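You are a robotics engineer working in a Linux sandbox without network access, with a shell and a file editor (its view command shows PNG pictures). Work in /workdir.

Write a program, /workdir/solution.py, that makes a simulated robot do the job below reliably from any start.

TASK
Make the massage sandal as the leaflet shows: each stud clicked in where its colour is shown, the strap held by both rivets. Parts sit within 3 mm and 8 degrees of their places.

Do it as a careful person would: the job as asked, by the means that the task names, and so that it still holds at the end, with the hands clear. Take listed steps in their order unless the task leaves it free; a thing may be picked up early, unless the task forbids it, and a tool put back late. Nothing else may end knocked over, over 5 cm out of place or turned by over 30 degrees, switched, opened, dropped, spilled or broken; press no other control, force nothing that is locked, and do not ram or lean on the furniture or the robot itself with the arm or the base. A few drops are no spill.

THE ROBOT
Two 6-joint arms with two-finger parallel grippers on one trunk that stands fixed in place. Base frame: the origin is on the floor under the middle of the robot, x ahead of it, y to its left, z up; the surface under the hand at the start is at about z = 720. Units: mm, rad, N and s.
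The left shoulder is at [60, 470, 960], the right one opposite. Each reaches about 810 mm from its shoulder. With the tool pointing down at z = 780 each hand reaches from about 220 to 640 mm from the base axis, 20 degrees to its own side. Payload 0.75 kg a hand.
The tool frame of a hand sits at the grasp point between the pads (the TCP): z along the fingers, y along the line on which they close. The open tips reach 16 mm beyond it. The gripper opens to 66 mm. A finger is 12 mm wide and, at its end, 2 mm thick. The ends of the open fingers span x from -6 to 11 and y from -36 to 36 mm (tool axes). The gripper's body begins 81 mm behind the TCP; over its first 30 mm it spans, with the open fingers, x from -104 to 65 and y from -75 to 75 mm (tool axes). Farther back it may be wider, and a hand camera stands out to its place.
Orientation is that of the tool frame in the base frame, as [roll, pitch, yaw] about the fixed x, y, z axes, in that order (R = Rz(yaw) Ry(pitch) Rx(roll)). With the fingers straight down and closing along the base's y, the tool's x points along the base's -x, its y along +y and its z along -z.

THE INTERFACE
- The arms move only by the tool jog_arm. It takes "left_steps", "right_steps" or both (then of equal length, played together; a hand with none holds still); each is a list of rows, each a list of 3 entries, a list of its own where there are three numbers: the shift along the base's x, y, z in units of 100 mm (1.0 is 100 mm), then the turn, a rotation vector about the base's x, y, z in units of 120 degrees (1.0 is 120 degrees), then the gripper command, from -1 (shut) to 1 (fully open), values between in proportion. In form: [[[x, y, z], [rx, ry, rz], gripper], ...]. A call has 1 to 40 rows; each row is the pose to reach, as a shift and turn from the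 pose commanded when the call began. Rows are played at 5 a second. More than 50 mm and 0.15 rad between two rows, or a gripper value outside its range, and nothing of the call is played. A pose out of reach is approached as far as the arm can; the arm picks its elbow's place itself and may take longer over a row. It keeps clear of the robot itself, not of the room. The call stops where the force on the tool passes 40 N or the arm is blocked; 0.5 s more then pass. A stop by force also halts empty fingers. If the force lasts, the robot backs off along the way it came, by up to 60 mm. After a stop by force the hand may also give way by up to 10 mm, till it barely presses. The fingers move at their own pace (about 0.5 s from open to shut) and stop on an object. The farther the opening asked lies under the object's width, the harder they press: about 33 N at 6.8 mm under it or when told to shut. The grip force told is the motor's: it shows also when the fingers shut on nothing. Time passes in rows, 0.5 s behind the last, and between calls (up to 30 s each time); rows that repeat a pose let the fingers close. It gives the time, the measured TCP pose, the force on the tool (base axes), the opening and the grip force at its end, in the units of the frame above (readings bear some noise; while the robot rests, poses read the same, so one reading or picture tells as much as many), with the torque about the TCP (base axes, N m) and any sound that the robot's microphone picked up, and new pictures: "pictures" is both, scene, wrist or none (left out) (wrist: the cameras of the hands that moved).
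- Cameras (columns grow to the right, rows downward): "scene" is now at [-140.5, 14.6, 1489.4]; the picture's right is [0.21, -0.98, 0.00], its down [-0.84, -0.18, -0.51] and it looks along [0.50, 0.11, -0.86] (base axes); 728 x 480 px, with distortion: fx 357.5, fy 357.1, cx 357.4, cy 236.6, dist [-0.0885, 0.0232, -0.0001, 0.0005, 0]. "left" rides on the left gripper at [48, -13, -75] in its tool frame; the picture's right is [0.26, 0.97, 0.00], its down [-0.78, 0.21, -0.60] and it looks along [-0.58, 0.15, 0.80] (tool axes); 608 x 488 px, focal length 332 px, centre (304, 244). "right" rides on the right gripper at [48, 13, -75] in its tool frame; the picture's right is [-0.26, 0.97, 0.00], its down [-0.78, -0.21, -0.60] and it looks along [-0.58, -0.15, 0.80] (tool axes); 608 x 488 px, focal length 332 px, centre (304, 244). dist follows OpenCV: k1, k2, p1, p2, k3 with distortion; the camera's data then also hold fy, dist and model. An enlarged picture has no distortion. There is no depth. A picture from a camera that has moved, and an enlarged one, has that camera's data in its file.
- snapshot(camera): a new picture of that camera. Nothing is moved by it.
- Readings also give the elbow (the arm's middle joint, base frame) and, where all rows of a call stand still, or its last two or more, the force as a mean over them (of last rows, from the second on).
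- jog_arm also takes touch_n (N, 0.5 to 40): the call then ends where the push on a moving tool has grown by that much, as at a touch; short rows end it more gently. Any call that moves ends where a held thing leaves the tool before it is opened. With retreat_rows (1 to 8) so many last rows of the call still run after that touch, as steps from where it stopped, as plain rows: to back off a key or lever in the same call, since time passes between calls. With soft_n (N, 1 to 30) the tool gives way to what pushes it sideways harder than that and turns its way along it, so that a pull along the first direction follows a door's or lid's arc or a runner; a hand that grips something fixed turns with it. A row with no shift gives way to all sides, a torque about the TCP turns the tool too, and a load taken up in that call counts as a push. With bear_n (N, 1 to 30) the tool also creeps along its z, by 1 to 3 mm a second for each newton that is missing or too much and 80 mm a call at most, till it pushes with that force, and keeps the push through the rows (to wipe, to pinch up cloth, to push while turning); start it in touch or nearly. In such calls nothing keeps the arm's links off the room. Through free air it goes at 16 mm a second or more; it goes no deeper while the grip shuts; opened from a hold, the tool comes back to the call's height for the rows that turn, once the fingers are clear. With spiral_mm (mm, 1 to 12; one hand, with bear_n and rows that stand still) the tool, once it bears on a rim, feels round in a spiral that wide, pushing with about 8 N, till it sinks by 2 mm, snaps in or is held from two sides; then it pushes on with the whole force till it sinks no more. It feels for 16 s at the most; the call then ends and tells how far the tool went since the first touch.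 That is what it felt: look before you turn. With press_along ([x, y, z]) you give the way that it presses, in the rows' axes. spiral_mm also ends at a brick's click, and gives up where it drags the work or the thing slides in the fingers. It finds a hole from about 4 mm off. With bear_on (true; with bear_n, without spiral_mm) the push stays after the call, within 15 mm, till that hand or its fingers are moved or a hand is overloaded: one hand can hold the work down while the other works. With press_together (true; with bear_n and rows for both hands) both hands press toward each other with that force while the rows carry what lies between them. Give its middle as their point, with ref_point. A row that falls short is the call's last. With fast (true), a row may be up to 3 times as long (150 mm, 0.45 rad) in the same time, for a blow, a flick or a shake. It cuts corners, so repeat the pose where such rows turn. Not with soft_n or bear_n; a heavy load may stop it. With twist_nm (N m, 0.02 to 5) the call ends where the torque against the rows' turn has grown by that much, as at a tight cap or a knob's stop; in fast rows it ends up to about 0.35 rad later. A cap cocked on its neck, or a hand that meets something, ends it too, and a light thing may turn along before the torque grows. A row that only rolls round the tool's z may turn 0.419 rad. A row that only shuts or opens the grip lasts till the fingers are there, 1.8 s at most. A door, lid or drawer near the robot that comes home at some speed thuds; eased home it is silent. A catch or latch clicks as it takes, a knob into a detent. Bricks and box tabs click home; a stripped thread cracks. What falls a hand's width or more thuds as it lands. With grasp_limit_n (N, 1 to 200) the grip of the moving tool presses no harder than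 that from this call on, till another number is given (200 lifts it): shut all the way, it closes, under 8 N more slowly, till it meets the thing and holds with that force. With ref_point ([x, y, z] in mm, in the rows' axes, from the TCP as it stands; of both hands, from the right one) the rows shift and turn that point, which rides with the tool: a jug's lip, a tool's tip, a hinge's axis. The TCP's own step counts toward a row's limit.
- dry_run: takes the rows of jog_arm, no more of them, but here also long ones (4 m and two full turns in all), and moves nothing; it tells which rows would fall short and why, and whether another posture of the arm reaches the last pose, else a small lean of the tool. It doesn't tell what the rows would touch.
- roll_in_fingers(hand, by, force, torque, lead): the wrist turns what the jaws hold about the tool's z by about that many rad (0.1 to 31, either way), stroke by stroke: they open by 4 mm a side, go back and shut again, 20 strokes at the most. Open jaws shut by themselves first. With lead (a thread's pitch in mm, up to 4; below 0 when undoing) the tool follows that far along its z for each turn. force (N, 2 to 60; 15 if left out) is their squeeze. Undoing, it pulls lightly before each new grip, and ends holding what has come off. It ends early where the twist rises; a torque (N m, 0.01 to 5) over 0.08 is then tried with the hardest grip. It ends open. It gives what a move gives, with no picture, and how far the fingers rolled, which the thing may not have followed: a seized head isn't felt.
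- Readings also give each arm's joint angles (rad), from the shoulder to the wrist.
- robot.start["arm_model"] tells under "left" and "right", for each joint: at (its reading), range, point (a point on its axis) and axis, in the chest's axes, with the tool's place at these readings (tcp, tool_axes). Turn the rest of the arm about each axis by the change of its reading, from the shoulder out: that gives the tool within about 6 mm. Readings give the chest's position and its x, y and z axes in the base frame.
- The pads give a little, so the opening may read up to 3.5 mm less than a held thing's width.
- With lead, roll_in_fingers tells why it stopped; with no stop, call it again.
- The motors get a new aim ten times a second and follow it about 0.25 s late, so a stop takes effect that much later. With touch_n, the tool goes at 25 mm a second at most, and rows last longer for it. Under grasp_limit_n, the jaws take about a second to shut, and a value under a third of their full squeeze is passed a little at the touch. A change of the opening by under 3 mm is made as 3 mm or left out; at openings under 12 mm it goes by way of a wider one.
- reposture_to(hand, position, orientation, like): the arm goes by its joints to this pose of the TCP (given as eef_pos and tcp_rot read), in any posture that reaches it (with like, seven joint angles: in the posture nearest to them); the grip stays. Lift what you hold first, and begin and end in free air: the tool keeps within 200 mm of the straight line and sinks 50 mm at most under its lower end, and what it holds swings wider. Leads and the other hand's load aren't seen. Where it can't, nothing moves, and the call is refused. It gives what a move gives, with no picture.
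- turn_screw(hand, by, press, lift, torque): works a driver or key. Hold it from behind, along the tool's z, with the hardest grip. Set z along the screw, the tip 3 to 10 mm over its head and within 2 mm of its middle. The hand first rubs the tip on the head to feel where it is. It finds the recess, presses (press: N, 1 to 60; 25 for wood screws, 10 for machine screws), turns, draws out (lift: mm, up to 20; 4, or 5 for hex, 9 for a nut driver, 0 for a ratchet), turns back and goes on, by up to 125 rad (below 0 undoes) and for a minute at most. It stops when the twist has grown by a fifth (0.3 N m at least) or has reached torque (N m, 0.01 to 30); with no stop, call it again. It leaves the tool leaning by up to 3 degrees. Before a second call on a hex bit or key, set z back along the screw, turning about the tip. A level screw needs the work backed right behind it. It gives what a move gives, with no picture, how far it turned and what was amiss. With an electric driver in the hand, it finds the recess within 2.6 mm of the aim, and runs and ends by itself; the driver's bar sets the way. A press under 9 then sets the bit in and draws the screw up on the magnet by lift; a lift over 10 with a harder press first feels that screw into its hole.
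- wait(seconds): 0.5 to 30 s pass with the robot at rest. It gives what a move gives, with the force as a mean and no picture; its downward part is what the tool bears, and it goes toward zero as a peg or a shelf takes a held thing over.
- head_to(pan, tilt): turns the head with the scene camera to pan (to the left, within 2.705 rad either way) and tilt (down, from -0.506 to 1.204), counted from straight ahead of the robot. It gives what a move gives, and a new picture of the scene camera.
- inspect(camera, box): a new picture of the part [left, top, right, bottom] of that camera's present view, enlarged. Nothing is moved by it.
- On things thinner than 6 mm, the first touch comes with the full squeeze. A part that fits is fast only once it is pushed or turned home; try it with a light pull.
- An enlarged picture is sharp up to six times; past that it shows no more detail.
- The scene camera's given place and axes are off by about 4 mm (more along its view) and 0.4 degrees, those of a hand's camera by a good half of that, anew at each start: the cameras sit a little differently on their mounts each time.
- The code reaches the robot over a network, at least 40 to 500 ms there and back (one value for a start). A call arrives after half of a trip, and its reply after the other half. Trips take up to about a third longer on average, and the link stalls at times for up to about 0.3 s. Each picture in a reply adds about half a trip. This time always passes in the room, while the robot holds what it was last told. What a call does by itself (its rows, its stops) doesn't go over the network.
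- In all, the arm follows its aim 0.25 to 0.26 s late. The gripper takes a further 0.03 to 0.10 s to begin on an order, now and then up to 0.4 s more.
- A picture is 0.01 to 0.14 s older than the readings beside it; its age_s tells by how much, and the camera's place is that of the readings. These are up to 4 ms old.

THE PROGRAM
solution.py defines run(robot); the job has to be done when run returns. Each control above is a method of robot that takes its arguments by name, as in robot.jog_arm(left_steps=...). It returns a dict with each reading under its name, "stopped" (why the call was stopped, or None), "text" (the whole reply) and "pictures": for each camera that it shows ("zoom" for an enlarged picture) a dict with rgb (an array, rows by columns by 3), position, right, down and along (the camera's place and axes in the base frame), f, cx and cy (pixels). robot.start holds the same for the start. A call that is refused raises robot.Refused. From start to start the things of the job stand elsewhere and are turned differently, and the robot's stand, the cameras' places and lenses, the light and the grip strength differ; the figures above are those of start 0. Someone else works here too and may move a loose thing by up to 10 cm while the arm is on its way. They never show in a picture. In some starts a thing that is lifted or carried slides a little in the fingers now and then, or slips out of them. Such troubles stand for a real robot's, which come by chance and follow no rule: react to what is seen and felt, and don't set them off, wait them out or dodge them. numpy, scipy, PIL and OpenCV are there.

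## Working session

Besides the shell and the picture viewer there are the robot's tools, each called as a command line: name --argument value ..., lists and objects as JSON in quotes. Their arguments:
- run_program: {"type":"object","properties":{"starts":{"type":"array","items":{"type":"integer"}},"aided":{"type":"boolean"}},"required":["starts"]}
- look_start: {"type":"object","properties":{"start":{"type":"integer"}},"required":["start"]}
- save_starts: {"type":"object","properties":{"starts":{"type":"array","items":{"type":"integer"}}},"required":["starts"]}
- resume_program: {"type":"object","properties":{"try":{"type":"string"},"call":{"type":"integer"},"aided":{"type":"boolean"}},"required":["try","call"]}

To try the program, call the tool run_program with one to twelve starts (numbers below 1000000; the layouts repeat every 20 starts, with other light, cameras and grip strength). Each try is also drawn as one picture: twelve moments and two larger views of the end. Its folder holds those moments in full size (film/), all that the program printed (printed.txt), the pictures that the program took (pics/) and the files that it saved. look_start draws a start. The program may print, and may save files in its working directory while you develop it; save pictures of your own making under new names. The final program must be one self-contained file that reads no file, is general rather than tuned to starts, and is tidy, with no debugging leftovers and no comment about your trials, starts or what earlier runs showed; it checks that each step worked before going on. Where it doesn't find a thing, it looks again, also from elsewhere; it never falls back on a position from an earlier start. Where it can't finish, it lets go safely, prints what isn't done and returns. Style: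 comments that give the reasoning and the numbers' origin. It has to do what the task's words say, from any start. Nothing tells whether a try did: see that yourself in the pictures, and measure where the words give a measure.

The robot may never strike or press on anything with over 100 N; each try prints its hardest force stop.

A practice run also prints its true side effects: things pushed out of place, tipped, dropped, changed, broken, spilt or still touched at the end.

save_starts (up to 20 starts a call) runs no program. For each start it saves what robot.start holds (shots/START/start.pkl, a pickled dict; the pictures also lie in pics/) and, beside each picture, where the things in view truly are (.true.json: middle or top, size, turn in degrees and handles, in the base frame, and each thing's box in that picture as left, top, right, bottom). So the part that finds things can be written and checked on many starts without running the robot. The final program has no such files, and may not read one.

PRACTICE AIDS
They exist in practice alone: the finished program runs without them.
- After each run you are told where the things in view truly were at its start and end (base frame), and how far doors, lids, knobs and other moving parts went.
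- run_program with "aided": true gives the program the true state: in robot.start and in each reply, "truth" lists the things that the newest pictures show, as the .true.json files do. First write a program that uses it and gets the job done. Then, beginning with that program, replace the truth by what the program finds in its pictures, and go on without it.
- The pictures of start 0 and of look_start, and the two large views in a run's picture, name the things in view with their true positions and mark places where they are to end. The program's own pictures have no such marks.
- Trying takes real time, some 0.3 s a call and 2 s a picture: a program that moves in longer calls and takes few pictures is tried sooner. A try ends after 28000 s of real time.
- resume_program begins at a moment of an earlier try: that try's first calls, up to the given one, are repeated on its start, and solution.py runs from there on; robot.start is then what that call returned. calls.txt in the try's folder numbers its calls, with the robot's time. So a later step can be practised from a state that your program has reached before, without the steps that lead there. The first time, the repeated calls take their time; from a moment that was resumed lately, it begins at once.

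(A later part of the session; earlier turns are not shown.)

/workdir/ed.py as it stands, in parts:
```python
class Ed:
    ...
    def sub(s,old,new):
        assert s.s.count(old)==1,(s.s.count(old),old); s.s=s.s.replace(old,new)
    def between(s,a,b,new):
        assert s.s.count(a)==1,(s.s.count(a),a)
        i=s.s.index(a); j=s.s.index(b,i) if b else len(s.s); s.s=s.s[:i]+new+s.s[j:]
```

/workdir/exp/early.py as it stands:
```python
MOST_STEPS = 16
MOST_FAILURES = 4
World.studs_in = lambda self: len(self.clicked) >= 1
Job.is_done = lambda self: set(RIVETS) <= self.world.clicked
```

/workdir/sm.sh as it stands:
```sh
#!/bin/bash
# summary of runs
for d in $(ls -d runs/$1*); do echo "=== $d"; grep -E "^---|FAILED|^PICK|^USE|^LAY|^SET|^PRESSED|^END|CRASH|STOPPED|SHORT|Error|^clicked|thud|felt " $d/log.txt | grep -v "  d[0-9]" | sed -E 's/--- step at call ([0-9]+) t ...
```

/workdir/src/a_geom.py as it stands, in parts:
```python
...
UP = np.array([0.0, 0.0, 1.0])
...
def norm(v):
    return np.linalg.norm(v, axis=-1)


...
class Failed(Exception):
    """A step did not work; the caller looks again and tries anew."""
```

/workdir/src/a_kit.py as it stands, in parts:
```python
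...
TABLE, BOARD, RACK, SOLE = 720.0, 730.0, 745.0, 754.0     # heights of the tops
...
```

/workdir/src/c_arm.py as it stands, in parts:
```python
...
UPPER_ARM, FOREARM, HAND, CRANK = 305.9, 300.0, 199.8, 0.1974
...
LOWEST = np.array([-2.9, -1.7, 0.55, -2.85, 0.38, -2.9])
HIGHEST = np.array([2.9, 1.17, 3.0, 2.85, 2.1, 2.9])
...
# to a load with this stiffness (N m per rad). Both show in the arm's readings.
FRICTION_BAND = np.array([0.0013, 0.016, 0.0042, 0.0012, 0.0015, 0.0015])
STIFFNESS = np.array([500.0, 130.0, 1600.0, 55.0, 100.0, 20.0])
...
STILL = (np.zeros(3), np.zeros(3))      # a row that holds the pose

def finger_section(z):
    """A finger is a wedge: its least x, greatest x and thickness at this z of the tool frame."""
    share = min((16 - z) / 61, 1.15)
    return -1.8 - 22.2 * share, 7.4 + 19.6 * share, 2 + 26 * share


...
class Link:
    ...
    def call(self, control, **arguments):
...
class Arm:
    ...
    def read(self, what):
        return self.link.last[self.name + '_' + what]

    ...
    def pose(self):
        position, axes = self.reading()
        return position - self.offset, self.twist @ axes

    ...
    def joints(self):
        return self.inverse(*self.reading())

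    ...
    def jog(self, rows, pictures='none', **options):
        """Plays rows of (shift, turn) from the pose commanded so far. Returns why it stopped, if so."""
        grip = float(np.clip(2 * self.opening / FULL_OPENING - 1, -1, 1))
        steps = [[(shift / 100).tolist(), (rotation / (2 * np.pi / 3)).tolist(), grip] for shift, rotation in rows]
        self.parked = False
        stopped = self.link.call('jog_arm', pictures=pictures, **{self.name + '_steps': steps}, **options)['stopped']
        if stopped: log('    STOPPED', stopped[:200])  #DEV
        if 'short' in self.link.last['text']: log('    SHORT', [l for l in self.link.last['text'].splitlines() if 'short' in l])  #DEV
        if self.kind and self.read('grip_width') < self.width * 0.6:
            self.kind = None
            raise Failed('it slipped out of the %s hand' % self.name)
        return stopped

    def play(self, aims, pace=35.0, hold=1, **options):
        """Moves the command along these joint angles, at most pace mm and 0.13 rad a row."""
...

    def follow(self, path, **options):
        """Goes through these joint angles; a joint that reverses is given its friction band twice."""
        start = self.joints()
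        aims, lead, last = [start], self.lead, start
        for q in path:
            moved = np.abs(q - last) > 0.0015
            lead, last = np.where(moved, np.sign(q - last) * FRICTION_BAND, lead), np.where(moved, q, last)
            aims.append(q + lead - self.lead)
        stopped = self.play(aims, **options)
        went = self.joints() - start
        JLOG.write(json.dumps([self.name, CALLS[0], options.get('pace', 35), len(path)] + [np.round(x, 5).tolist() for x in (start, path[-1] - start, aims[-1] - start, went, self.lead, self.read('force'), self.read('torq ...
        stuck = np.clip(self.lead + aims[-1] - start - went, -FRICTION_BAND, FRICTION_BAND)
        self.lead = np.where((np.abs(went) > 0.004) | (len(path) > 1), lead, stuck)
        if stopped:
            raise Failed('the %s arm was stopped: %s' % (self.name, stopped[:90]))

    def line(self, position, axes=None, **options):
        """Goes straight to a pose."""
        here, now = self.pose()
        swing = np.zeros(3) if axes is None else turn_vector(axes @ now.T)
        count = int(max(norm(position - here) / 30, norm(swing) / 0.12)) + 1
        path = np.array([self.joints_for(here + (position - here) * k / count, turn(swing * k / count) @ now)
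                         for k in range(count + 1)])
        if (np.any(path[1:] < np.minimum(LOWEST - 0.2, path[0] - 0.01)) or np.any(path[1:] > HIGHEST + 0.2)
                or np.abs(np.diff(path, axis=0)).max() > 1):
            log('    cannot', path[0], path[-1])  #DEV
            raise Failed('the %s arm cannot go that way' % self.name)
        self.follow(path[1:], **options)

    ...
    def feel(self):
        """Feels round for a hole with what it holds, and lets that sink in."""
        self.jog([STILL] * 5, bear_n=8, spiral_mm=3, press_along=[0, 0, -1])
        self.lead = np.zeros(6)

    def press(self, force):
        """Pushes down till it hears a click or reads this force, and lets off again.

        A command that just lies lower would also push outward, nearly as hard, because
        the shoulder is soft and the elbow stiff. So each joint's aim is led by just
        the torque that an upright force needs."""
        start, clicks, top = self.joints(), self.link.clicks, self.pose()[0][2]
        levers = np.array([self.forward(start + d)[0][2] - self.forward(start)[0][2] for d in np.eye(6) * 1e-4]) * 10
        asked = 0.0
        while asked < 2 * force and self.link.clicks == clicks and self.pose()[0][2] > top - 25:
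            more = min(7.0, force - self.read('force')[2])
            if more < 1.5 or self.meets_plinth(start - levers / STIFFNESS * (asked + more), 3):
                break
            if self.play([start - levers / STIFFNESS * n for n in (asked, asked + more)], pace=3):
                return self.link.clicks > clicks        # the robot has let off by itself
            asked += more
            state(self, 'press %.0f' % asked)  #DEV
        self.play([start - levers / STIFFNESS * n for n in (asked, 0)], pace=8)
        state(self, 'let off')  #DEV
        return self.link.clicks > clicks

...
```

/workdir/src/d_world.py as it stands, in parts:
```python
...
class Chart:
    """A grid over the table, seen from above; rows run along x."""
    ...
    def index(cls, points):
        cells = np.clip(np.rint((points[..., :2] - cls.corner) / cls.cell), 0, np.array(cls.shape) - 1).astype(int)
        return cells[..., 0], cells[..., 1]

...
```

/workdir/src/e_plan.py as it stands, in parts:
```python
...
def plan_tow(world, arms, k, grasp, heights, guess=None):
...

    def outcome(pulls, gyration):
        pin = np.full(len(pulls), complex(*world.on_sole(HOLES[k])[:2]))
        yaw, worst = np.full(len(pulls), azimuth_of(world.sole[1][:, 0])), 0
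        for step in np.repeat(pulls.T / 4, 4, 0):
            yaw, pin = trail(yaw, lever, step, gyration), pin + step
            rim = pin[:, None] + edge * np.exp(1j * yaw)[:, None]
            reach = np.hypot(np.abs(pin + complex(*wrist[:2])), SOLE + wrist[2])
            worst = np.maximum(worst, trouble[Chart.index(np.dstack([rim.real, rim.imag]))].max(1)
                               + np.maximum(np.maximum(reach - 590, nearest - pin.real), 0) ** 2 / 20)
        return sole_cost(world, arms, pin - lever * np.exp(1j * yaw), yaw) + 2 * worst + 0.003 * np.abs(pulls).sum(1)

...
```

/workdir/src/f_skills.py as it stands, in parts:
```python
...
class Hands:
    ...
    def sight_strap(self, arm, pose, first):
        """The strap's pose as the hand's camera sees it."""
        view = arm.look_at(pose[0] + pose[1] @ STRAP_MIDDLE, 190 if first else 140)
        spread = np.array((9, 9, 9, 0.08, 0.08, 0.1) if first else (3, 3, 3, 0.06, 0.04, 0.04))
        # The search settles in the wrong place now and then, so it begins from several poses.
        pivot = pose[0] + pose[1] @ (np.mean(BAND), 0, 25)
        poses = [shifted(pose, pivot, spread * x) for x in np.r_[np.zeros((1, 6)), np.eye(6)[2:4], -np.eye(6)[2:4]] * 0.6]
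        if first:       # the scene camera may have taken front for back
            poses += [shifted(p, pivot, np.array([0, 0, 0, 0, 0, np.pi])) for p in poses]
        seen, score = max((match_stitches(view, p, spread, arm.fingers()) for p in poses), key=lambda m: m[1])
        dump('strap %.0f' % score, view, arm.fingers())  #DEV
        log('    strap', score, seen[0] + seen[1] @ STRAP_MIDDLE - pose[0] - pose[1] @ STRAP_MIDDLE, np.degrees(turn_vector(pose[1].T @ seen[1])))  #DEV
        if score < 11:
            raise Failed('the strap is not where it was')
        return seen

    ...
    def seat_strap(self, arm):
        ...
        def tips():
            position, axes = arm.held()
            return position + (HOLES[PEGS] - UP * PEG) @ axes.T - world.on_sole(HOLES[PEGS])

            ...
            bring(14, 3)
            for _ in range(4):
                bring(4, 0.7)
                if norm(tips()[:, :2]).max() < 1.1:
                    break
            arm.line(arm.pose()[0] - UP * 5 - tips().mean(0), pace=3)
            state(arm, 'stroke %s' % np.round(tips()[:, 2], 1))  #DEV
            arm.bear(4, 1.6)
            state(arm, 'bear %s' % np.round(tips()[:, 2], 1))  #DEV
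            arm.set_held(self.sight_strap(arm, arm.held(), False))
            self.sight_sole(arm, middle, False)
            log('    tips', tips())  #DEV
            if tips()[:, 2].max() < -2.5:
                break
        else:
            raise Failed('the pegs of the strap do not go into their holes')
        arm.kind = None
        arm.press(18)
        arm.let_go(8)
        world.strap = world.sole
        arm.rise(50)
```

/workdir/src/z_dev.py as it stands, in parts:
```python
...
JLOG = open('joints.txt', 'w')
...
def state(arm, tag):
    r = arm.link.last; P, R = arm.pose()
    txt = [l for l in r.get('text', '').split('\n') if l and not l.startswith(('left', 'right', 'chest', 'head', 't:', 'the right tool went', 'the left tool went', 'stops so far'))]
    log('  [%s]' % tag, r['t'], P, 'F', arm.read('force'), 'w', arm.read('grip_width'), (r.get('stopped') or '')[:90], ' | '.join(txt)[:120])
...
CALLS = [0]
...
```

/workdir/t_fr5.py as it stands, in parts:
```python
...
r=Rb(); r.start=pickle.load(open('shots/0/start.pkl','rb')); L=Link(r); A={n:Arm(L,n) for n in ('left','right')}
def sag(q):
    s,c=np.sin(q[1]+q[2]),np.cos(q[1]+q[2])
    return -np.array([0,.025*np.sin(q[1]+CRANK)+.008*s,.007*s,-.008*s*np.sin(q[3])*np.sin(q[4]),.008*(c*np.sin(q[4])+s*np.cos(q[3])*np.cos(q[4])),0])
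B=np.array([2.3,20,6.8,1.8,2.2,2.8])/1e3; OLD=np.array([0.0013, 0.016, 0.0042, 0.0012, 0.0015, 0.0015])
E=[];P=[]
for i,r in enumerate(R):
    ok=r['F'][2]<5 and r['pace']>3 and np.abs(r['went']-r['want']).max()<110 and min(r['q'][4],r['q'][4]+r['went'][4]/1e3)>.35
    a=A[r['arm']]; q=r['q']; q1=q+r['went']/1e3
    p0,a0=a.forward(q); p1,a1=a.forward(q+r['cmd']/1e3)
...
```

```bash
cd /workdir && cat src/b_vision.py
```

```text
# ---------------------------------------------------------------- pictures
class View:
    """An undistorted picture and its camera's place in some frame."""

    def __init__(self, picture, position=np.zeros(3), axes=np.eye(3)):
        """Position and axes are those of the wanted frame in the base frame."""
        self.rgb = np.asarray(picture['rgb'], np.float32)
        self.f = float(picture['f'])
        self.centre = np.array([picture['cx'], picture['cy']]) - 0.5   # to pixel middles
        self.size = np.array(self.rgb.shape[1::-1])
        u, _, v = np.linalg.svd(np.array([picture[k] for k in ('right', 'down', 'along')], float).T)
        self.origin, self.axes = axes.T @ (picture['position'] - position), axes.T @ u @ v
        self.masks = {}

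    def depth(self, points):
        return (points - self.origin) @ self.axes[:, 2]

    def project(self, points):
        v = (points - self.origin) @ self.axes
        return self.centre + self.f * v[..., :2] / np.maximum(v[..., 2:], 1.0)

    def ray(self, pixel):
        d = (np.asarray(pixel, float) - self.centre) / self.f
        return np.concatenate([d, np.ones(d.shape[:-1] + (1,))], -1) @ self.axes.T

    def on_level(self, pixel, z):
        d = self.ray(pixel)
        return self.origin + d * (z - self.origin[2]) / d[..., 2:]

    def scale(self, points):
        """Pixels per mm at these points."""
        return self.f / np.maximum(self.depth(points), 1.0)

    def inside(self, pixels, margin=0):
        return np.all((pixels >= margin) & (pixels < self.size - margin), -1)

    def sample(self, pixels, image=None):
        """The picture, or an image of its size, at a table of pixels."""
        return cv2.remap(np.asarray(self.rgb if image is None else image, np.float32), pixels.astype(np.float32),
                         None, cv2.INTER_LINEAR, borderMode=cv2.BORDER_REPLICATE)

    def zoom_box(self, point, width):
        """The part of the picture that is width mm wide round a point; sharp up to six times."""
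        half = np.clip(width * self.scale(point) / self.size[0], 1 / 6, 0.98) * self.size / 2
        middle = np.clip(self.project(point), half, self.size - half)
        return np.r_[middle - half, middle + half].astype(int).tolist()

    def mask(self, colour):
        """Pixels of this colour, told by ratios so that shade does not matter.

        With a = log(R/G) and b = log(B/G), grey is at (0, 0), wood on the line
        b = -1.5 a, yellow and brass near (0.3, -1.2), red at (1.1, -0.1) and blue
        at (-0.5, 0.5). The limits lie about a third of the way to each."""
        if not self.masks:
            logs = np.log(cv2.GaussianBlur(self.rgb, (0, 0), 0.9) + 8)
            a = logs[..., 0] - logs[..., 1] + 0.04      # the board's grey is a little blue
            b = logs[..., 2] - logs[..., 1] - 0.02
            yellow = (-b - 1.6 * a > 0.2) & (b < -0.4) & (a > 0.05)
            self.masks = {'yellow': yellow, 'brass': yellow,
                          'red': (a + 0.66 * b > 0.33) & (a > 0.4),
                          'blue': (b - a > 0.45) & (b > 0.2),
                          'wood': (a > 0.13) & (b < -0.16) & (np.abs(b + 1.5 * a) < 0.22)}
        return self.masks[colour]

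    def rims(self, colour, gap):
        """The rims of the patches of this colour, with highlights up to gap pixels wide filled."""
        size = 2 * int(gap / 2 + 0.5) + 1
        mask = cv2.morphologyEx(self.mask(colour).astype(np.uint8), cv2.MORPH_CLOSE,
                                cv2.getStructuringElement(cv2.MORPH_ELLIPSE, (size, size)))
        return [c[:, 0] for c in cv2.findContours(mask, cv2.RETR_EXTERNAL, cv2.CHAIN_APPROX_NONE)[0]]


class Hull:
    """The silhouette of convex points: its corners and the outward normal of the side after each."""

    def __init__(self, view, points):
        pixels = view.project(points)
        self.order = cv2.convexHull(pixels.astype(np.float32), returnPoints=False)[:, 0]
        self.corners = pixels[self.order]
        self.sides = np.concatenate([self.corners[1:], self.corners[:1]]) - self.corners
        self.normals = self.sides[:, ::-1] * [1, -1] / (norm(self.sides)[:, None] + 1e-9)

    def outside(self, pixels):
        """How far pixels lie outside (inside: below 0)."""
        return (pixels @ self.normals.T - (self.corners * self.normals).sum(1)).max(-1)

    def paint(self, image, corner=0, value=1):
        return cv2.fillConvexPoly(image, np.int32(np.clip(self.corners - corner, -3e4, 3e4) * 16), value, shift=4)


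def solve(residuals, start, spread, rounds=12):
    """Robust least squares with a prior: the parameters lie within spread of 0.

    Residuals are in units of their noise; far ones count less (Cauchy weights),
    with a scale that shrinks as the fit settles. Returns parameters and residuals."""
    x = np.array(start, float)
    r = residuals(x)
    for _ in range(rounds if len(r) else 0):
        jacobian = np.array([(residuals(x + step) - r) / 0.004 for step in np.diag(spread * 0.004)]).T
        weight = 1 / (1 + (r / max(2.0, 2.5 * np.median(np.abs(r)))) ** 2)
        normal = jacobian.T @ (weight[:, None] * jacobian) + np.eye(len(x))
        step = np.linalg.solve(normal, -jacobian.T @ (weight * r) - x / spread)
        step *= min(1.0, 1.5 / (norm(step) + 1e-9))
        x = x + step * spread
        r = residuals(x)
        if norm(step) < 0.003:
            break
    return x, r


def shifted(pose, pivot, x):
    """A pose after a turn by x[3:] about the pivot and a shift by x[:3], both in its own axes."""
    position, axes = pose
    rotation = turn(axes @ x[3:])
    return pivot + axes @ x[:3] + rotation @ (position - pivot), rotation @ axes


# ---------------------------------------------------------------- poses from edges
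def outline(view, pieces, pose, hidden):
    """The points of a thing's silhouette that nothing hides.

    Returns them in the thing's frame, their normals in the picture and their pieces' numbers."""
    placed = [piece.at(*pose) for piece in pieces]
    shown = [k for k, points in enumerate(placed)
             if view.depth(points).min() > 10 and view.inside(view.project(points), -100).any()]
    hulls = {k: Hull(view, placed[k]) for k in shown}
    depths = {k: view.depth(placed[k]).mean() for k in shown}
    covers = [Hull(view, points) for points in hidden]
    found = [(np.zeros((0, 3)), np.zeros((0, 2)), np.zeros(0, int))]
    for k, hull in hulls.items():
        scale, lengths = view.f / depths[k], norm(hull.sides)
        places = np.arange(0, lengths.sum() - 1e-6, max(0.6 * scale, 2))
        side = np.searchsorted(np.cumsum(lengths), places)
        share = 1 - ((np.cumsum(lengths)[side] - places) / (lengths[side] + 1e-9))[:, None]
        corners = pieces[k].points[hull.order]
        points = corners[side] + (np.roll(corners, -1, 0) - corners)[side] * share
        pixels = view.project(pose[0] + points @ pose[1].T)
        clear = view.inside(pixels, 6)
        # A piece of the same colour blots an edge out even from behind.
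        others = [hulls[j] for j in shown if j != k and pieces[j].solid
                  and (depths[j] < depths[k] or pieces[j].colour == pieces[k].colour)]
        for cover in covers + others:
            clear[clear] = cover.outside(pixels[clear]) > max(0.5 * scale, 1)
        found.append((points[clear], hull.normals[side[clear]], np.full(clear.sum(), k)))
    return [np.concatenate(column) for column in zip(*found)]


def nearest_edges(view, pixels, normals, reach, tints):
    """For each pixel the best edge of its tint within reach along its normal, and its strength."""
    steps = np.maximum(0.5, reach / 14)[:, None] * np.arange(-24, 25)
    lines = pixels[:, None] + normals[:, None] * steps[..., None]
    tangents = (normals[:, ::-1] * [1, -1])[:, None] * np.clip(reach / 4, 0.3, 1)[:, None, None]
    colours = sum(view.sample(lines + tangents * shift) for shift in (-3, -1, 1, 3)) / 4
    logs = np.log(colours + 12)
    jump = logs[:, :-6] - logs[:, 6:]
    # In deep shade hue fades, so any step in brightness counts a little as well.
    strength = np.maximum((jump * tints[:, None]).sum(2) + 0.15 * np.abs(jump.mean(2)), 0)
    best = (strength * np.exp(-0.5 * (steps[:, 3:-3] / reach[:, None]) ** 2)).argmax(1)
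    rows = np.arange(len(pixels))[:, None]
    window = np.clip(best[:, None] + np.arange(-2, 9), 0, steps.shape[1] - 1)
    colours, steps = colours[rows, window], steps[rows, window]
    rise = np.maximum((np.diff(colours, axis=1) * (colours[:, -1:] - colours[:, :1])).sum(2), 1e-3) ** 2
    offset = ((steps[:, 1:] + steps[:, :-1]) / 2 * rise).sum(1) / rise.sum(1)
    return pixels + normals * offset[:, None], strength[rows[:, 0], best]


def trace(views, pieces, pose, pivot, spread, hidden=(), reaches=(1.5, 0.8, 0.4, 0.3)):
    """Refines a pose on the pictures' edges, which are sought within reaches (mm) in turn.

    The pose may be off by spread (three shifts, three turns about the pivot). Returns it,
    and for each piece how many points of its outline show and how many lie on an edge."""
    x, tints = np.zeros(6), np.array([TINTS[piece.colour] for piece in pieces])
    shown = good = np.zeros(len(pieces))
    for reach in reaches:
        found, (position, axes) = [], shifted(pose, pivot, x)
        for view in views:
            points, normals, numbers = outline(view, pieces, (position, axes), hidden)
            if len(points):
                placed = position + points @ axes.T
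                scale = view.scale(placed)
                edges, strength = nearest_edges(view, view.project(placed), normals,
                                                np.maximum(reach * scale, 1.5), tints[numbers])
                noise = np.maximum(0.12 * scale, 0.5) + 0.08 * reach * scale
                found.append((view, points, normals / noise[:, None], edges, strength > 0.06, numbers))
        if not found:
            break

        def residuals(x):
            position, axes = shifted(pose, pivot, x)
            return np.concatenate([((view.project(position + points @ axes.T) - edges) * normals).sum(1)[sharp]
                                   for view, points, normals, edges, sharp, _ in found])

        x, r = solve(residuals, x, np.asarray(spread, float), 6)
        sharp, numbers = (np.concatenate([f[k] for f in found]) for k in (4, 5))
        shown = np.bincount(numbers, minlength=len(pieces))
        good = np.bincount(numbers[sharp], np.abs(r) < 1.3, len(pieces))
        for f, part in zip(found, np.split(np.abs(r) < 1.3, np.cumsum([f[4].sum() for f in found]))):  #DEV
            f[0].traced = {**getattr(f[0], 'traced', {}), id(pieces[0]): (f[3][f[4]], part)}  #DEV
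    return shifted(pose, pivot, x), shown, good


# ---------------------------------------------------------------- studs in pictures
class Blob:
    """A patch of one colour, with its rim found to a fraction of a pixel."""

    def __init__(self, view, rim, scale, hidden=()):
        self.view, self.scale, self.light = view, scale, view.rgb.max(2)
        self.corner = np.maximum(rim.min(0) - int(12 * scale) - 2, 0)
        span = np.minimum(rim.max(0) + int(12 * scale) + 2, view.size) - self.corner
        self.patch = cv2.fillPoly(np.zeros(span[::-1], np.uint8), [rim - self.corner], 1)
        self.middle = self.middle_of(self.patch)
        pick = np.arange(0, len(rim), max(1, len(rim) // 90))
        tangent = (np.roll(rim, -3, 0) - np.roll(rim, 3, 0))[pick] + 1e-6
        outward = tangent[:, ::-1] * [-1, 1] / norm(tangent)[:, None]
        # The true edge is where the colour is half way from the inside's to the outside's.
        colours = view.sample(rim[pick, None] + outward[:, None] * np.linspace(-3.5, 3.5, 15)[:, None])
        inner, outer = colours[:, :2].mean(1), colours[:, -2:].mean(1)
        contrast = inner - outer
        contrast -= 0.7 * contrast.mean(1, keepdims=True)       # shading tells less than hue
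        share = ((colours - outer[:, None]) * contrast[:, None]).sum(2) / (
            ((inner - outer) * contrast).sum(1, keepdims=True) + 1e-6)
        self.rim = rim[pick] + outward * (np.clip(share, 0, 1).sum(1) * 0.5 - 3.75)[:, None]
        # Where a finger or the picture's edge cuts the patch, its rim is no silhouette.
        self.cut, self.seen = ~view.inside(self.rim, 3), np.ones_like(self.patch)
        for cover in (Hull(view, points) for points in hidden):
            self.cut |= cover.outside(self.rim) < 0.8 * scale
            cover.paint(self.seen, self.corner, 0)
        self.seen |= self.patch

    def middle_of(self, patch):
        m = cv2.moments(patch, True)
        return np.array([m['m10'], m['m01']]) / max(m['m00'], 1) + self.corner

    def drawn(self, shape, centre, axis):
        patch = np.zeros_like(self.patch)
        for points in shape.at(centre, axis):
            Hull(self.view, points).paint(patch, self.corner)
        return patch & self.seen

    def overlap(self, shape, centre, axis):
        """Common area of patch and silhouette over their joint area."""
        drawn = self.drawn(shape, centre, axis)
        return np.count_nonzero(drawn & self.patch) / np.count_nonzero(drawn | self.patch)

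    def misfit(self, shape, centre, axis):
        """Distances in mm from the rim to the shape's silhouette."""
        d = np.minimum(*[Hull(self.view, points).outside(self.rim) for points in shape.at(centre, axis)])
        return np.where(self.cut, np.maximum(d, 0), d) / self.scale

    def align(self, shape, axis, depth, leeway):
        """Where a stud with this axis covers the patch; its size may change depth by leeway mm."""
        view = self.view
        centre = view.origin + view.ray(self.middle) * depth + axis * shape.height * 0.35
        drawn = self.drawn(shape, centre, axis)
        centre = centre + (view.ray(self.middle) - view.ray(self.middle_of(drawn))) * depth
        farther = depth * (np.sqrt(np.count_nonzero(drawn) / np.count_nonzero(self.patch)) - 1)
        return centre + view.ray(self.middle) * np.clip(farther, -leeway, leeway)

    def fit(self, shape, centre, axis, shift, swing):
        """The pose within shift (mm) and swing (rad) of a rough one whose silhouette fits best."""
        axes, pivot = axes_along(axis), centre - axis * shape.height / 2

        def pose(x):
            tilted = unit(axes @ np.r_[x[3:], 1])
            return pivot + x[:3] + tilted * shape.height / 2, tilted

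        x, _ = solve(lambda x: self.misfit(shape, *pose(x)) / max(0.15, 0.5 / self.scale),
                     np.zeros(5), np.array([shift] * 3 + [swing] * 2), 6)
        return pose(x)

    def shading(self, shape, centre, axis):
        """How badly light from above explains the patch's brightness, as a share of its mean.

        This tells a dome from an underside with its stem, which look alike in outline."""
        view, axes = self.view, axes_along(axis)
        points, normals = centre + shape.skin @ axes.T, shape.normals @ axes.T
        pixels, sight = view.project(points), unit(view.origin - centre)
        head, pin = (Hull(view, p).outside(pixels) for p in shape.at(centre, axis))
        covered = (pin < 0) & ~shape.on_pin if axis @ sight > 0 else (head < 0) & shape.on_pin
        weight = np.maximum(normals @ sight - 0.15, 0) * shape.areas * ~covered * (np.minimum(head, pin) < -0.3 * self.scale)
        light = view.sample(pixels[None], self.light)[0]
        weight *= view.sample(pixels[None] - self.corner, self.seen)[0] > 0.5
        terms = np.c_[np.ones(len(light)), normals[:, 2]]
        factors = np.linalg.lstsq(terms * weight[:, None] ** 0.5, light * weight ** 0.5, rcond=None)[0]
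        model = terms @ factors if factors[1] > 0 else np.average(light, weights=weight + 1e-9)
        return np.average(np.abs(light - model), weights=weight + 1e-9) / np.average(light, weights=weight + 1e-9)

    def identify(self, kind, axes, depth, leeway):
        """Tries a stud with these axes, and refines the likeliest of each sort.

        Returns the best one's flaw (about its misfit in mm), centre and axis."""
        shape, fine, tried = SHAPES[kind], [], []
        rough = [(self.align(shape, axis, depth, leeway), axis) for axis in axes]
        rough = sorted(((self.overlap(shape, *pose), pose) for pose in rough), key=lambda r: -r[0])
        for k, (overlap, (centre, axis)) in enumerate(rough):
            upright = abs(axis[2]) > 0.95
            if overlap > rough[0][0] - 0.12 and (upright or len(tried) < 5) and not any(
                    angle_between(axis, a) < 0.4 for a in tried):
                tried.append(axis)
                pose = self.fit(shape, centre, axis, leeway / 2, 0.04)
                misfit = np.minimum(np.abs(self.misfit(shape, *pose)), 1.5)
                flaw = np.sqrt(np.mean(misfit ** 2)) + 2 * (1 - self.overlap(shape, *pose))
                # Brass mirrors its surroundings, so its shading tells little.
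                flaw += self.shading(shape, *pose) * (1 if kind == 'brass' else 5)
                fine.append((flaw, self.align(shape, axis, depth, leeway), axis) if upright else (flaw, *pose))
        return min(fine, key=lambda f: f[0])

    def kind(self, colour):
        """Plastic is evenly bright; brass is dull, with a glint about twice as bright."""
        light = self.light[tuple((np.argwhere(self.patch) + self.corner[::-1]).T)]
        glints = np.median(light) < 0.62 * np.percentile(light, 97)
        return colour if colour not in ('yellow', 'brass') else 'brass' if glints else 'yellow'

    def on_wood(self):
        """Whether there is wood nearly all round, from 2 to 4 mm off."""
        gap = cv2.distanceTransform(1 - self.patch, cv2.DIST_L2, 3) / self.scale
        ring = np.argwhere((gap > 2) & (gap < 4) & (self.seen > 0)) + self.corner[::-1]
        return len(ring) > 0 and self.view.mask('wood')[tuple(ring.T)].mean() > 0.7


def find_blobs(view, colour, scale, hidden=()):
    """Patches of this colour that are about as large as a stud (90 to 350 mm2) at that scale."""
    return [Blob(view, rim, scale, hidden) for rim in view.rims(colour, 0.8 * scale)
            if 35 < cv2.contourArea(rim) / scale ** 2 < 900]


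def resting_axes():
    """How a stud can rest: on its stem, on its dome, on its side, or propped on stem or dome."""
    return [-UP, UP] + [heading(a) * np.cos(slope) + UP * np.sin(slope)
                        for slope, count in ((0, 24), (-0.6, 12), (0.42, 12))
                        for a in np.linspace(0, 2 * np.pi, count, endpoint=False)]


# ---------------------------------------------------------------- marks on the sole
COLOURS = ('dark', 'red', 'yellow', 'blue')


def find_holes(view, widest):
    """Dark spots with wood all round: column, row and half length in pixels."""
    red = cv2.GaussianBlur(view.rgb[..., 0], (0, 0), 0.6)
    lit = cv2.morphologyEx(red, cv2.MORPH_CLOSE, np.ones((widest, widest), np.uint8))
    wood = view.mask('wood')
    count, labels, stats, _ = cv2.connectedComponentsWithStats((red < 0.55 * lit).astype(np.uint8))
    for k in range(1, count):
        x, y, w, h, area = stats[k]
        if area < 6 or area > widest ** 2 or min(x, y) < 4 or np.any([x + w, y + h] > view.size - 4):
            continue
        part = np.s_[y - 4:y + h + 4, x - 4:x + w + 4]
        core = (labels[part] == k).astype(np.uint8)
        near = cv2.dilate(core, np.ones((5, 5))) > 0
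        ring = (cv2.dilate(core, np.ones((9, 9))) > 0) & ~near
        if wood[part][ring].mean() < 0.85:
            continue
        light, dark = 0.85 * np.median(red[part][ring]), 1.25 * np.median(red[part][core > 0])
        weight = (np.clip((light - red[part]) / max(light - dark, 5), 0, 1) * near).ravel()
        pixels = np.mgrid[part][::-1].reshape(2, -1)
        if weight.sum() < 5:
            continue
        short, long = 2 * np.sqrt(np.abs(np.linalg.eigvalsh(np.cov(pixels, aweights=weight, bias=True))))
        if weight.sum() > 0.75 * np.pi * short * long or short < 2:       # an ellipse is full
            yield (*np.average(pixels, 1, weight), long)


def find_spots(view, widest, hidden=()):
    """Holes and whole stud heads: column, row, radius and colour's number, largest first."""
    spots = [(*spot, 0) for spot in find_holes(view, widest)]
    covers = [Hull(view, points) for points in hidden]
    for number in (1, 2, 3):
        for rim in view.rims(COLOURS[number], 3):
            m = cv2.moments(rim)
            if (m['m00'] > max(50, 0.88 * cv2.contourArea(cv2.convexHull(rim))) and view.inside(rim, 2).all()
                    and all((cover.outside(rim) < 0).mean() < 0.15 for cover in covers)):
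                spots.append((m['m10'] / m['m00'], m['m01'] / m['m00'], np.sqrt(m['m00'] / np.pi) + 0.5, number))
    return np.array(sorted(spots, key=lambda s: -s[2])).reshape(-1, 4)


def match_spots(view, spots, marks, pose, pivot, spread):
    """The pose of a pattern of marks (rows of place, radius, colour's number), from a rough one.

    Each way to pair the largest spots with marks is followed up as a Kalman filter
    would, and the one that explains most spots wins. Returns the pose and the marks seen."""
    spread = np.asarray(spread, float)

    def predict(x):
        position, axes = shifted(pose, pivot, x)
        points = position + marks[:, :3] @ axes.T
        return np.c_[view.project(points), marks[:, 3] * view.scale(points)]

    def linear(x):
        y = predict(x)
        return y, np.stack([(predict(x + d) - y) / 0.002 for d in np.diag(spread * 0.002)], -1)

    # A head is no ball, so its patch tells its middle and size less well than a hole's does.
    noise = 0.5 + spots[:, 2:3] * np.where(spots[:, 3:] > 0, [0.08, 0.08, 0.14], [0.05, 0.05, 0.12])

    def update(x, pairs):
        s, m = np.array(pairs).T
        for _ in range(3):
            y, jacobian = linear(x)
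            j = (jacobian[m] / noise[s, :, None]).reshape(-1, 6)
            r = ((spots[s, :3] - y[m]) / noise[s]).ravel()
            covariance = np.linalg.inv(j.T @ j + np.eye(6))
            step = covariance @ (j.T @ r - x / spread)
            x = x + step * spread
            if norm(step) < 0.05:
                break
        return x, covariance, y + jacobian @ step, jacobian, norm(r - j @ step) ** 2 + norm(x / spread) ** 2

    def distances(k, covariance, y, jacobian):
        s = jacobian @ covariance @ jacobian.transpose(0, 2, 1) + np.diag(noise[k] ** 2)
        d = np.einsum('hi,hij,hj->h', spots[k, :3] - y, np.linalg.pinv(s), spots[k, :3] - y)
        return np.where((marks[:, 4] == spots[k, 3]) & view.inside(y[:, :2], -400), d, np.inf)

    tracks = [(0.0, [], (np.zeros(6), np.eye(6), *linear(np.zeros(6)), 0.0))]
    for k in range(min(len(spots), 28)):
        grown = list(tracks)
        for _, pairs, state in tracks:
            d = distances(k, *state[1:4])
            for m in np.argsort(d)[:3]:
                if d[m] < 16 and m not in [p[1] for p in pairs]:
                    new = update(state[0], pairs + [(k, m)])
                    grown.append((new[4] - 12 * (len(pairs) + 1), pairs + [(k, m)], new))
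        grown.sort(key=lambda t: t[0])
        tracks = [t for t in grown[:8] if t[0] < grown[0][0] + 30]
    _, pairs, state = tracks[0]
    return shifted(pose, pivot, state[0]), [m for _, m in pairs]


# ---------------------------------------------------------------- the strap's stitches
def find_stitches(view, scale):
    """The middles of small cream-coloured ridges."""
    light = cv2.GaussianBlur(view.rgb[..., :2].mean(2), (0, 0), 0.6) + 10
    kernel = cv2.getStructuringElement(cv2.MORPH_ELLIPSE, (2 * int(1.1 * scale) + 3,) * 2)
    ridge = np.log(light / cv2.morphologyEx(light, cv2.MORPH_OPEN, kernel))
    mask = (ridge > 0.2) & (ridge > 0.62 * cv2.dilate(ridge, kernel))
    _, labels, stats, middles = cv2.connectedComponentsWithStats(mask.astype(np.uint8))
    warm = np.bincount(labels.ravel(), (view.rgb[..., 0] - view.rgb[..., 2]).ravel()) > 0
    return middles[warm & (stats[:, 4] > 0.2 * scale ** 2) & (stats[:, 4] < 8 * scale ** 2)]


def match_stitches(view, pose, spread, hidden):
    """The strap's pose from a rough one, and by how much the stitches found outweigh those missed.

    It first lays the seams over the stitches. A fit that is some stitches off along
    the seams looks nearly as good, so these are all tried."""
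    spread, pivot = np.asarray(spread, float), pose[0] + pose[1] @ STRAP_MIDDLE
    scale, covers = view.scale(pivot), [Hull(view, points) for points in hidden]
    spots, marks = find_stitches(view, scale), STITCHES.reshape(-1, 3)
    along = np.gradient(STITCHES, axis=1).reshape(-1, 3)
    outward = np.cross(along, (1, 0, -SLOPE))
    if len(spots) < 8:
        return pose, 0

    def project(x, points=marks):
        position, axes = shifted(pose, pivot, x)
        return view.project(position + points @ axes.T)

    def distances(x):
        """From each spot to each stitch that should show, in mm; and these stitches' numbers."""
        (position, axes), pixels = shifted(pose, pivot, x), project(x)
        sight = (view.origin - position) @ axes - marks
        clear = ((sight * outward).sum(1) > 0.3 * norm(sight) * norm(outward)) & view.inside(pixels, 4)
        for cover in covers:
            clear &= cover.outside(pixels) > 2 * scale
        return norm(spots[:, None] - pixels[clear]) / scale, np.flatnonzero(clear)

    def fit(x, reach, slide=None):
        d, numbers = distances(x)
        near = d.min(1, initial=np.inf) < reach
        if near.sum() < 8:
            return x
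        found, numbers = spots[near], numbers[d.argmin(1)[near]]
        if slide is None:
            across = (project(x, marks + along) - project(x))[numbers, ::-1] * [1, -1]
            across /= norm(across)[:, None] * reach * scale / 4
            return solve(lambda x: ((project(x)[numbers] - found) * across).sum(1), x, spread, 4)[0]
        numbers = numbers // 40 * 40 + np.clip(numbers % 40 + slide, 0, 39)
        return solve(lambda x: (project(x)[numbers] - found).ravel() / (0.12 * scale), x, spread, 6)[0]

    def score(x):
        misses = distances(x)[0].min(0)
        return (1.5 * np.exp(-0.5 * (misses / 0.3) ** 2) - 0.5).sum()

    # Every pair of a spot and a stitch votes for a shift of the picture.
    votes = (spots[:, None] - project(np.zeros(6))[distances(np.zeros(6))[1]]).reshape(-1, 2) / scale
    reach = int(3.5 * spread[:3].max())
    tally = np.histogram2d(*votes.T, 2 * reach + 1, [(-reach - 0.5, reach + 0.5)] * 2)[0]
    shift = np.array(np.unravel_index(cv2.GaussianBlur(tally, (0, 0), 1.5).argmax(), tally.shape)) - reach
    x = np.r_[view.axes[:, :2] @ shift @ pose[1], 0, 0, 0]
    for reach in (6, 4, 2.5, 2):
        x = fit(x, reach)
    x = max((fit(fit(fit(x, 2, slide), 1.2, 0), 0.7, 0) for slide in range(-4, 5)), key=score)
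    view.traced = {**getattr(view, 'traced', {}), 1: (project(x)[distances(x)[1]], distances(x)[0].min(0) < 0.4)}  #DEV
    return shifted(pose, pivot, x), score(x)
```

```bash
cd /workdir && cat ed.py && python3 - <<'EOF'
from ed import Ed
with Ed('src/c_arm.py') as e:
    e.sub("FRICTION_BAND = np.array([0.0013, 0.016, 0.0042, 0.0012, 0.0015, 0.0015])", "FRICTION_BAND = np.array([0.0023, 0.020, 0.0068, 0.0018, 0.0022, 0.0028])")
    e.sub('''def finger_section(z):''', '''def sag(q):
    """How far the arm's own weight turns each joint off its aim (rad): lever over stiffness."""
    s, c = np.sin(q[1] + q[2]), np.cos(q[1] + q[2])
    return np.array([0, 0.025 * np.sin(q[1] + CRANK) + 0.008 * s, 0.007 * s, -0.008 * s * np.sin(q[3]) * np.sin(q[4]),
                     0.008 * (c * np.sin(q[4]) + s * np.cos(q[3]) * np.cos(q[4])), 0])


def finger_section(z):''')
    e.sub('''        self.parked = False
        stopped = self.link.call('jog_arm', pictures=pictures, **{self.name + '_steps': steps}, **options)['stopped']
''', '''        self.parked = False
        stopped = self.link.call('jog_arm', pictures=pictures, **{self.name + '_steps': steps}, **options)['stopped']
        if stopped or 'spiral_mm' in options:       # these leave the aim at the pose reached
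            self.lead = np.clip(sag(self.joints()), -FRICTION_BAND, FRICTION_BAND)
''')
    e.between('''    def follow(self, path, **options):''', '''    def line(self, position''', '''    def aim(self):
        """The joint angles that are commanded now."""
        return self.joints() - sag(self.joints()) + self.lead

    def follow(self, path, **options):
        """Goes through these joint angles; a joint that reverses is given its friction band twice."""
        start = self.joints()
        aims, lead, last = [self.aim()], self.lead, start
        for q in path:
            moved = np.abs(q - last) > 0.0015
            lead, last = np.where(moved, np.sign(q - last) * FRICTION_BAND, lead), np.where(moved, q, last)
            aims.append(q - sag(q) + lead)
        stopped = self.play(aims, **options)
        end = self.joints()
        JLOG.write(json.dumps([self.name, CALLS[0], options.get('pace', 35), len(path)] + [np.round(x, 5).tolist() for x in (start, path[-1] - start, aims[-1] - aims[0], end - start, self.lead, self.read('force'), self.read('torque'))]) + '\\n'); JLOG.flush()  #DEV
        if stopped:
            raise Failed('the %s arm was stopped: %s' % (self.name, stopped[:90]))
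        stuck = np.clip(aims[-1] + sag(end) - end, -FRICTION_BAND, FRICTION_BAND)
        self.lead = np.where((np.abs(end - start) > 0.004) | (len(path) > 1), lead, stuck)

''')
    e.sub('''        self.jog([STILL] * 5, bear_n=8, spiral_mm=3, press_along=[0, 0, -1])
        self.lead = np.zeros(6)
''', '''        self.jog([STILL] * 5, bear_n=8, spiral_mm=3, press_along=[0, 0, -1])
''')
    e.sub('''        start, clicks, top = self.joints(), self.link.clicks, self.pose()[0][2]''', '''        start, clicks, top = self.aim(), self.link.clicks, self.pose()[0][2]''')
EOF
grep -n "def follow" -A22 src/c_arm.py | head -40
```

```text
class Ed:
    def __init__(s,f): s.f='/workdir/'+f; s.s=open(s.f).read()
    def __enter__(s): return s
    def __exit__(s,t,*a):
        if t is None: open(s.f,'w').write(s.s)
    def sub(s,old,new):
        assert s.s.count(old)==1,(s.s.count(old),old); s.s=s.s.replace(old,new)
    def between(s,a,b,new):
        assert s.s.count(a)==1,(s.s.count(a),a)
        i=s.s.index(a); j=s.s.index(b,i) if b else len(s.s); s.s=s.s[:i]+new+s.s[j:]
203:    def follow(self, path, **options):
204-        """Goes through these joint angles; a joint that reverses is given its friction band twice."""
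205-        start = self.joints()
206-        aims, lead, last = [self.aim()], self.lead, start
207-        for q in path:
208-            moved = np.abs(q - last) > 0.0015
209-            lead, last = np.where(moved, np.sign(q - last) * FRICTION_BAND, lead), np.where(moved, q, last)
210-            aims.append(q - sag(q) + lead)
211-        stopped = self.play(aims, **options)
212-        end = self.joints()
213-        JLOG.write(json.dumps([self.name, CALLS[0], options.get('pace', 35), len(path)] + [np.round(x, 5).tolist() for x in (start, path[-1] - start, aims[-1] - aims[0], end - start, self.lead, self.read('force'), self.read('torque'))]) + '\n'); JLOG.flush()  #DEV
214-        if stopped:
215-            raise Failed('the %s arm was stopped: %s' % (self.name, stopped[:90]))
216-        stuck = np.clip(aims[-1] + sag(end) - end, -FRICTION_BAND, FRICTION_BAND)
217-        self.lead = np.where((np.abs(end - start) > 0.004) | (len(path) > 1), lead, stuck)
218-
219-    def line(self, position, axes=None, **options):
220-        """Goes straight to a pose."""
221-        here, now = self.pose()
222-        swing = np.zeros(3) if axes is None else turn_vector(axes @ now.T)
223-        count = int(max(norm(position - here) / 30, norm(swing) / 0.12)) + 1
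224-        path = np.array([self.joints_for(here + (position - here) * k / count, turn(swing * k / count) @ now)
225-                         for k in range(count + 1)])
```

```bash
cd /workdir && python3 - <<'EOF'
from ed import Ed
with Ed('src/e_plan.py') as e:
    e.sub('''    def outcome(pulls, gyration):
''', '''    def strain(pin):
        """By about how many mm the arm would pass its reach, its wrist's range or the plinth's edge."""
        line = np.c_[pin.real, pin.imag, np.full(len(pin), SOLE)] + wrist
        reach = norm(line)[:, None]
        rise = UP - line * line[:, 2:] / reach ** 2
        forearm = line / 2 - rise / norm(rise)[:, None] * np.sqrt(np.maximum(FOREARM ** 2 - reach ** 2 / 4, 0))
        bend = np.arccos(forearm @ grasp.axes[:, 2] / norm(forearm))
        return np.max([0 * bend, reach[:, 0] - 590, nearest - pin.real,
                       200 * (LOWEST[4] - bend), 200 * (bend - HIGHEST[4])], 0)

    def outcome(pulls, gyration):
''')
    e.sub('''            reach = np.hypot(np.abs(pin + complex(*wrist[:2])), SOLE + wrist[2])
            worst = np.maximum(worst, trouble[Chart.index(np.dstack([rim.real, rim.imag]))].max(1)
                               + np.maximum(np.maximum(reach - 590, nearest - pin.real), 0) ** 2 / 20)
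''', '''            worst = np.maximum(worst, trouble[Chart.index(np.dstack([rim.real, rim.imag]))].max(1) + strain(pin) ** 2 / 20)
''')
with Ed('src/f_skills.py') as e:
    e.sub("        if score < 11:", "        if score < 5:")
    e.sub('''            state(arm, 'bear %s' % np.round(tips()[:, 2], 1))  #DEV
''', '''            state(arm, 'bear %s' % np.round(tips()[:, 2], 1))  #DEV
            if tips()[:, 2].mean() > -2:
                arm.feel()
                state(arm, 'felt %s' % np.round(tips()[:, 2], 1))  #DEV
''')
EOF
./mk.sh exp/early.py && timeout 500 python3 t_plan.py 0 3 2>&1 | tail -15; ./sm.sh 027 100 | head -80
```

```text
3 12 Rbl+20>5(0) Rstrap>aside TOW(347,-187,-54|3) Rbl+90>lay TOW(343,-126,-56|1) Rbl+50>9(0) Rre+20>7(0) Rye+20>8(0) Rre+20>3(0) Rye+30>6(0) Lye-90>lay Lye+50>1(0) Lre-90>lay Lre+50>0(0) Rye+69[end r0 p10]>lay Rye+50>4(2) Lbl+100>lay Rbl-40>2(2) Rstrap>sole Rbr-110>lay Rbr+50>10(2) Rbr+80>lay Rbr-40>11(0) OK 67s
=== runs/027_start1
@0 | PICK right blue [423.5, -208.0, 745.0] [-0.0, -0.0, -1.0] tool [-0.09, 0.33, -0.94] angle 20.0 width | USE blue 19.83 1.82 9 0.0 | SET blue 9 True 9.14 ([478.0, -114.0, 755.0], 164.0, 1)
@76
@107 | PICK STRAP right 0.92 [-0.19, 0.3, -0.94]
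@150
@173 | PICK STRAP right 0.08 [-0.2, 0.1, -0.98] | FAILED the strap is not where it was
@185 | PICK STRAP right 0.84 [-0.2, -0.1, -0.98]
@271 | PICK STRAP right 0.08 [-0.2, 0.1, -0.98] | FAILED the strap is not where it was
@283 | PICK STRAP right 0.84 [-0.2, -0.1, -0.98]
@326
@347
@376 | PICK STRAP right 0.08 [-0.2, 0.1, -0.98]
@490 | PICK STRAP right 0.08 [-0.2, 0.1, -0.98] | FAILED the strap is not where it was
@502 | PICK STRAP right 0.67 [-0.2, -0.1, -0.98]
@572 | PICK STRAP right 0.08 [-0.2, 0.1, -0.98] | FAILED the strap is not where it was
@584 | PICK STRAP right 0.67 [-0.2, -0.1, -0.98]
@620 | PICK STRAP right 0.08 [-0.2, 0.1, -0.98] | FAILED the strap is not where it was | END ['the red part at [-112.    2.] of the sole is not in', 'the yellow part at [-80.  20.] of the s | 
=== runs/027_start22
@0 | PICK left yellow [464.2, 221.7, 745.0] [-0.0, -0.0, -1.0] tool [0.3, 0.17, -0.94] angle 20.0 width 1 | USE yellow 16.51 1.81 1 5.5 | SET yellow 1 True 10.93 ([490.0, 88.0, 756.0], -172.0, 1)
@73
@106 | PICK STRAP left 0.74 [-0.2, 0.1, -0.98]
@161 | PICK right brass [328.0, -213.4, 736.2] [-0.71, 0.71, 0.0] tool [0.24, -0.24, -0.94] angle 110.0 wid | LAY brass 5.12 [389.0, -94.5, 748.6] [0.87, -0.5, -0.0] [-0.3, 0.17, -0.94]
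@183 | PICK left brass [380.1, -91.2, 736.2] [0.86, -0.51, 0.0] tool [0.55, -0.33, -0.77] angle 50.0 width  | FAILED the fingers do not get round a brass part
@215 | PICK left brass [380.5, -91.2, 736.2] [0.87, -0.49, -0.0] tool [0.56, -0.31, -0.77] angle 50.0 width | FAILED the fingers do not get round a brass part
@247 | PICK left brass [380.7, -92.1, 736.2] [0.87, -0.49, 0.0] tool [0.56, -0.32, -0.77] angle 50.0 width  | FAILED the fingers do not get round a brass part
@281 | PICK left brass [380.7, -92.1, 736.2] [0.87, -0.5, 0.0] tool [0.56, -0.32, -0.77] angle 50.0 width 1 | FAILED the fingers do not get round a brass part
@314 | PICK left brass [380.3, -90.4, 736.2] [0.87, -0.5, 0.0] tool [0.56, -0.32, -0.77] angle 50.0 width 1 | FAILED the fingers do not get round a brass part | END ['the red part at [-112.    2.] of the sole is not in', 'the blue part at [-80. -17.] of the sol | 
=== runs/027_start25
@0 | PICK right blue [474.2, -321.7, 745.0] [-0.0, -0.0, -1.0] tool [0.0, 0.34, -0.94] angle 20.0 width 1 | USE blue 20.75 1.72 2 0.79 | SET blue 2 True 9.25 ([587.0, -213.0, 755.0], -131.0, 1)
@72
@115 | PICK STRAP right 0.4 [-0.2, 0.1, -0.98]
@154 | PICK STRAP right 0.41 [-0.2, 0.1, -0.98]
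@212 | PICK STRAP right 0.33 [-0.2, 0.1, -0.98]
@252 | PICK STRAP right 0.33 [-0.2, 0.1, -0.98]
@297 | PICK STRAP right 0.26 [-0.2, 0.1, -0.98]
@334 | PICK STRAP right 0.28 [-0.2, 0.1, -0.98]
@375 | PICK STRAP right 0.27 [-0.2, 0.1, -0.98]
@426 | PICK STRAP right 0.16 [-0.2, 0.1, -0.98]
@464 | PICK STRAP right 0.11 [-0.2, 0.1, -0.98]
@503 | PICK STRAP right 0.09 [-0.2, 0.1, -0.98]
@554
@579 | PICK STRAP right 0.1 [-0.2, 0.1, -0.98]
@616 | PICK STRAP right 0.09 [-0.2, 0.1, -0.98]
@655 | PICK STRAP right 0.08 [-0.2, 0.1, -0.98] | END ['the red part at [-112.    2.] of the sole is not in', 'the yellow part at [-80.  20.] of the s | 
=== runs/027_start26
@0 | PICK left red [480.6, 124.0, 739.0] [-0.0, -0.0, -1.0] tool [0.48, 0.13, -0.87] angle 30.0 width 20  | USE red 27.77 3.41 0 5.76 |     STOPPED stopped in row 5 (left hand): it sank and bears again, or is held from two sides; the co |   [felt 6.2 [-4.4  2. ]] 106.9 [508.0, 39.0, 776.6] F [-1.8, 1.7, 1.6] w 18.5 stopped in row 5 (left | SET red 0 False 10.4 ([505.0, 30.0, 757.0], -161.0, 2)
@75 | PRESSED 0 True False ([505.0, 29.0, 756.0], -160.0, 1)
@102 | FAILED the right arm cannot go that way
@134
@166 | PICK STRAP right 0.1 [-0.2, 0.1, -0.98]
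@207 | PICK STRAP right 0.44 [-0.2, -0.1, -0.98]
@272 | PICK STRAP right 0.2 [-0.2, -0.1, -0.98]
@320
@349
@375
@402 | PICK STRAP right 0.6 [-0.2, 0.1, -0.98]
@442 | PICK STRAP right 0.4 [-0.2, 0.1, -0.98]
@483 | PICK STRAP right 0.25 [-0.2, 0.1, -0.98] |     STOPPED stopped in row 4 (right hand): the held thing left the tool; the commanded pose is now t | FAILED it slipped out of the right hand
@503 | PICK STRAP right 0.91 [-0.2, 0.1, -0.98]
@561 | PICK STRAP right 0.12 [-0.2, 0.1, -0.98]
@622 | PICK STRAP right 0.09 [-0.2, 0.1, -0.98] | FAILED the pegs of the strap do not go into their holes | LAY strap 3.47 [514.4, -520.8, 727.0] [0.14, 0.07, -0.99] [0.0, 0.0, 1.0] | END ['the yellow part at [-80.  20.] of the sole is not in', 'the blue part at [-80. -17.] of the so | 
=== runs/027_start27
@0 | PICK right blue [415.3, -312.0, 745.0] [-0.0, -0.0, -1.0] tool [-0.09, 0.33, -0.94] angle 20.0 width | USE blue 20.71 1.78 5 0.0 |     STOPPED stopped in row 5 (right hand): it sank and bears again, or is held from two sides; the c |   [felt 8.1 [4.3 1.1]] 109.6 [536.6, -144.4, 774.3] F [-2.1, -0.6, 5.8] w 11.5 stopped in row 5 (rig | SET blue 5 True 10.37 ([541.0, -141.0, 755.0], 169.0, 1)
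@78
@112 | PICK STRAP right 0.62 [-0.2, 0.1, -0.98]
@149 | PICK STRAP right 0.08 [-0.2, -0.1, -0.98]
@206 | PICK STRAP right 0.08 [-0.2, -0.1, -0.98]
@246 | PICK STRAP right 0.08 [-0.2, -0.1, -0.98]
@299 | PICK STRAP right 0.08 [-0.2, -0.1, -0.98]
@341 | PICK STRAP right 0.08 [-0.2, -0.1, -0.98]
@392 | PICK STRAP right 0.08 [-0.2, -0.1, -0.98]
@466
@491 | PICK STRAP right 0.08 [-0.2, -0.1, -0.98]
@529 | PICK STRAP right 0.08 [-0.2, -0.1, -0.98]
@567 | PICK STRAP right 0.08 [-0.2, -0.1, -0.98]
@657
@682 | PICK STRAP right 0.08 [-0.2, -0.1, -0.98]
@729 | PICK STRAP right 0.08 [-0.2, -0.1, -0.98] | END ['the red part at [-112.    2.] of the sole is not in', 'the yellow part at [-80.  20.] of the s | 
```

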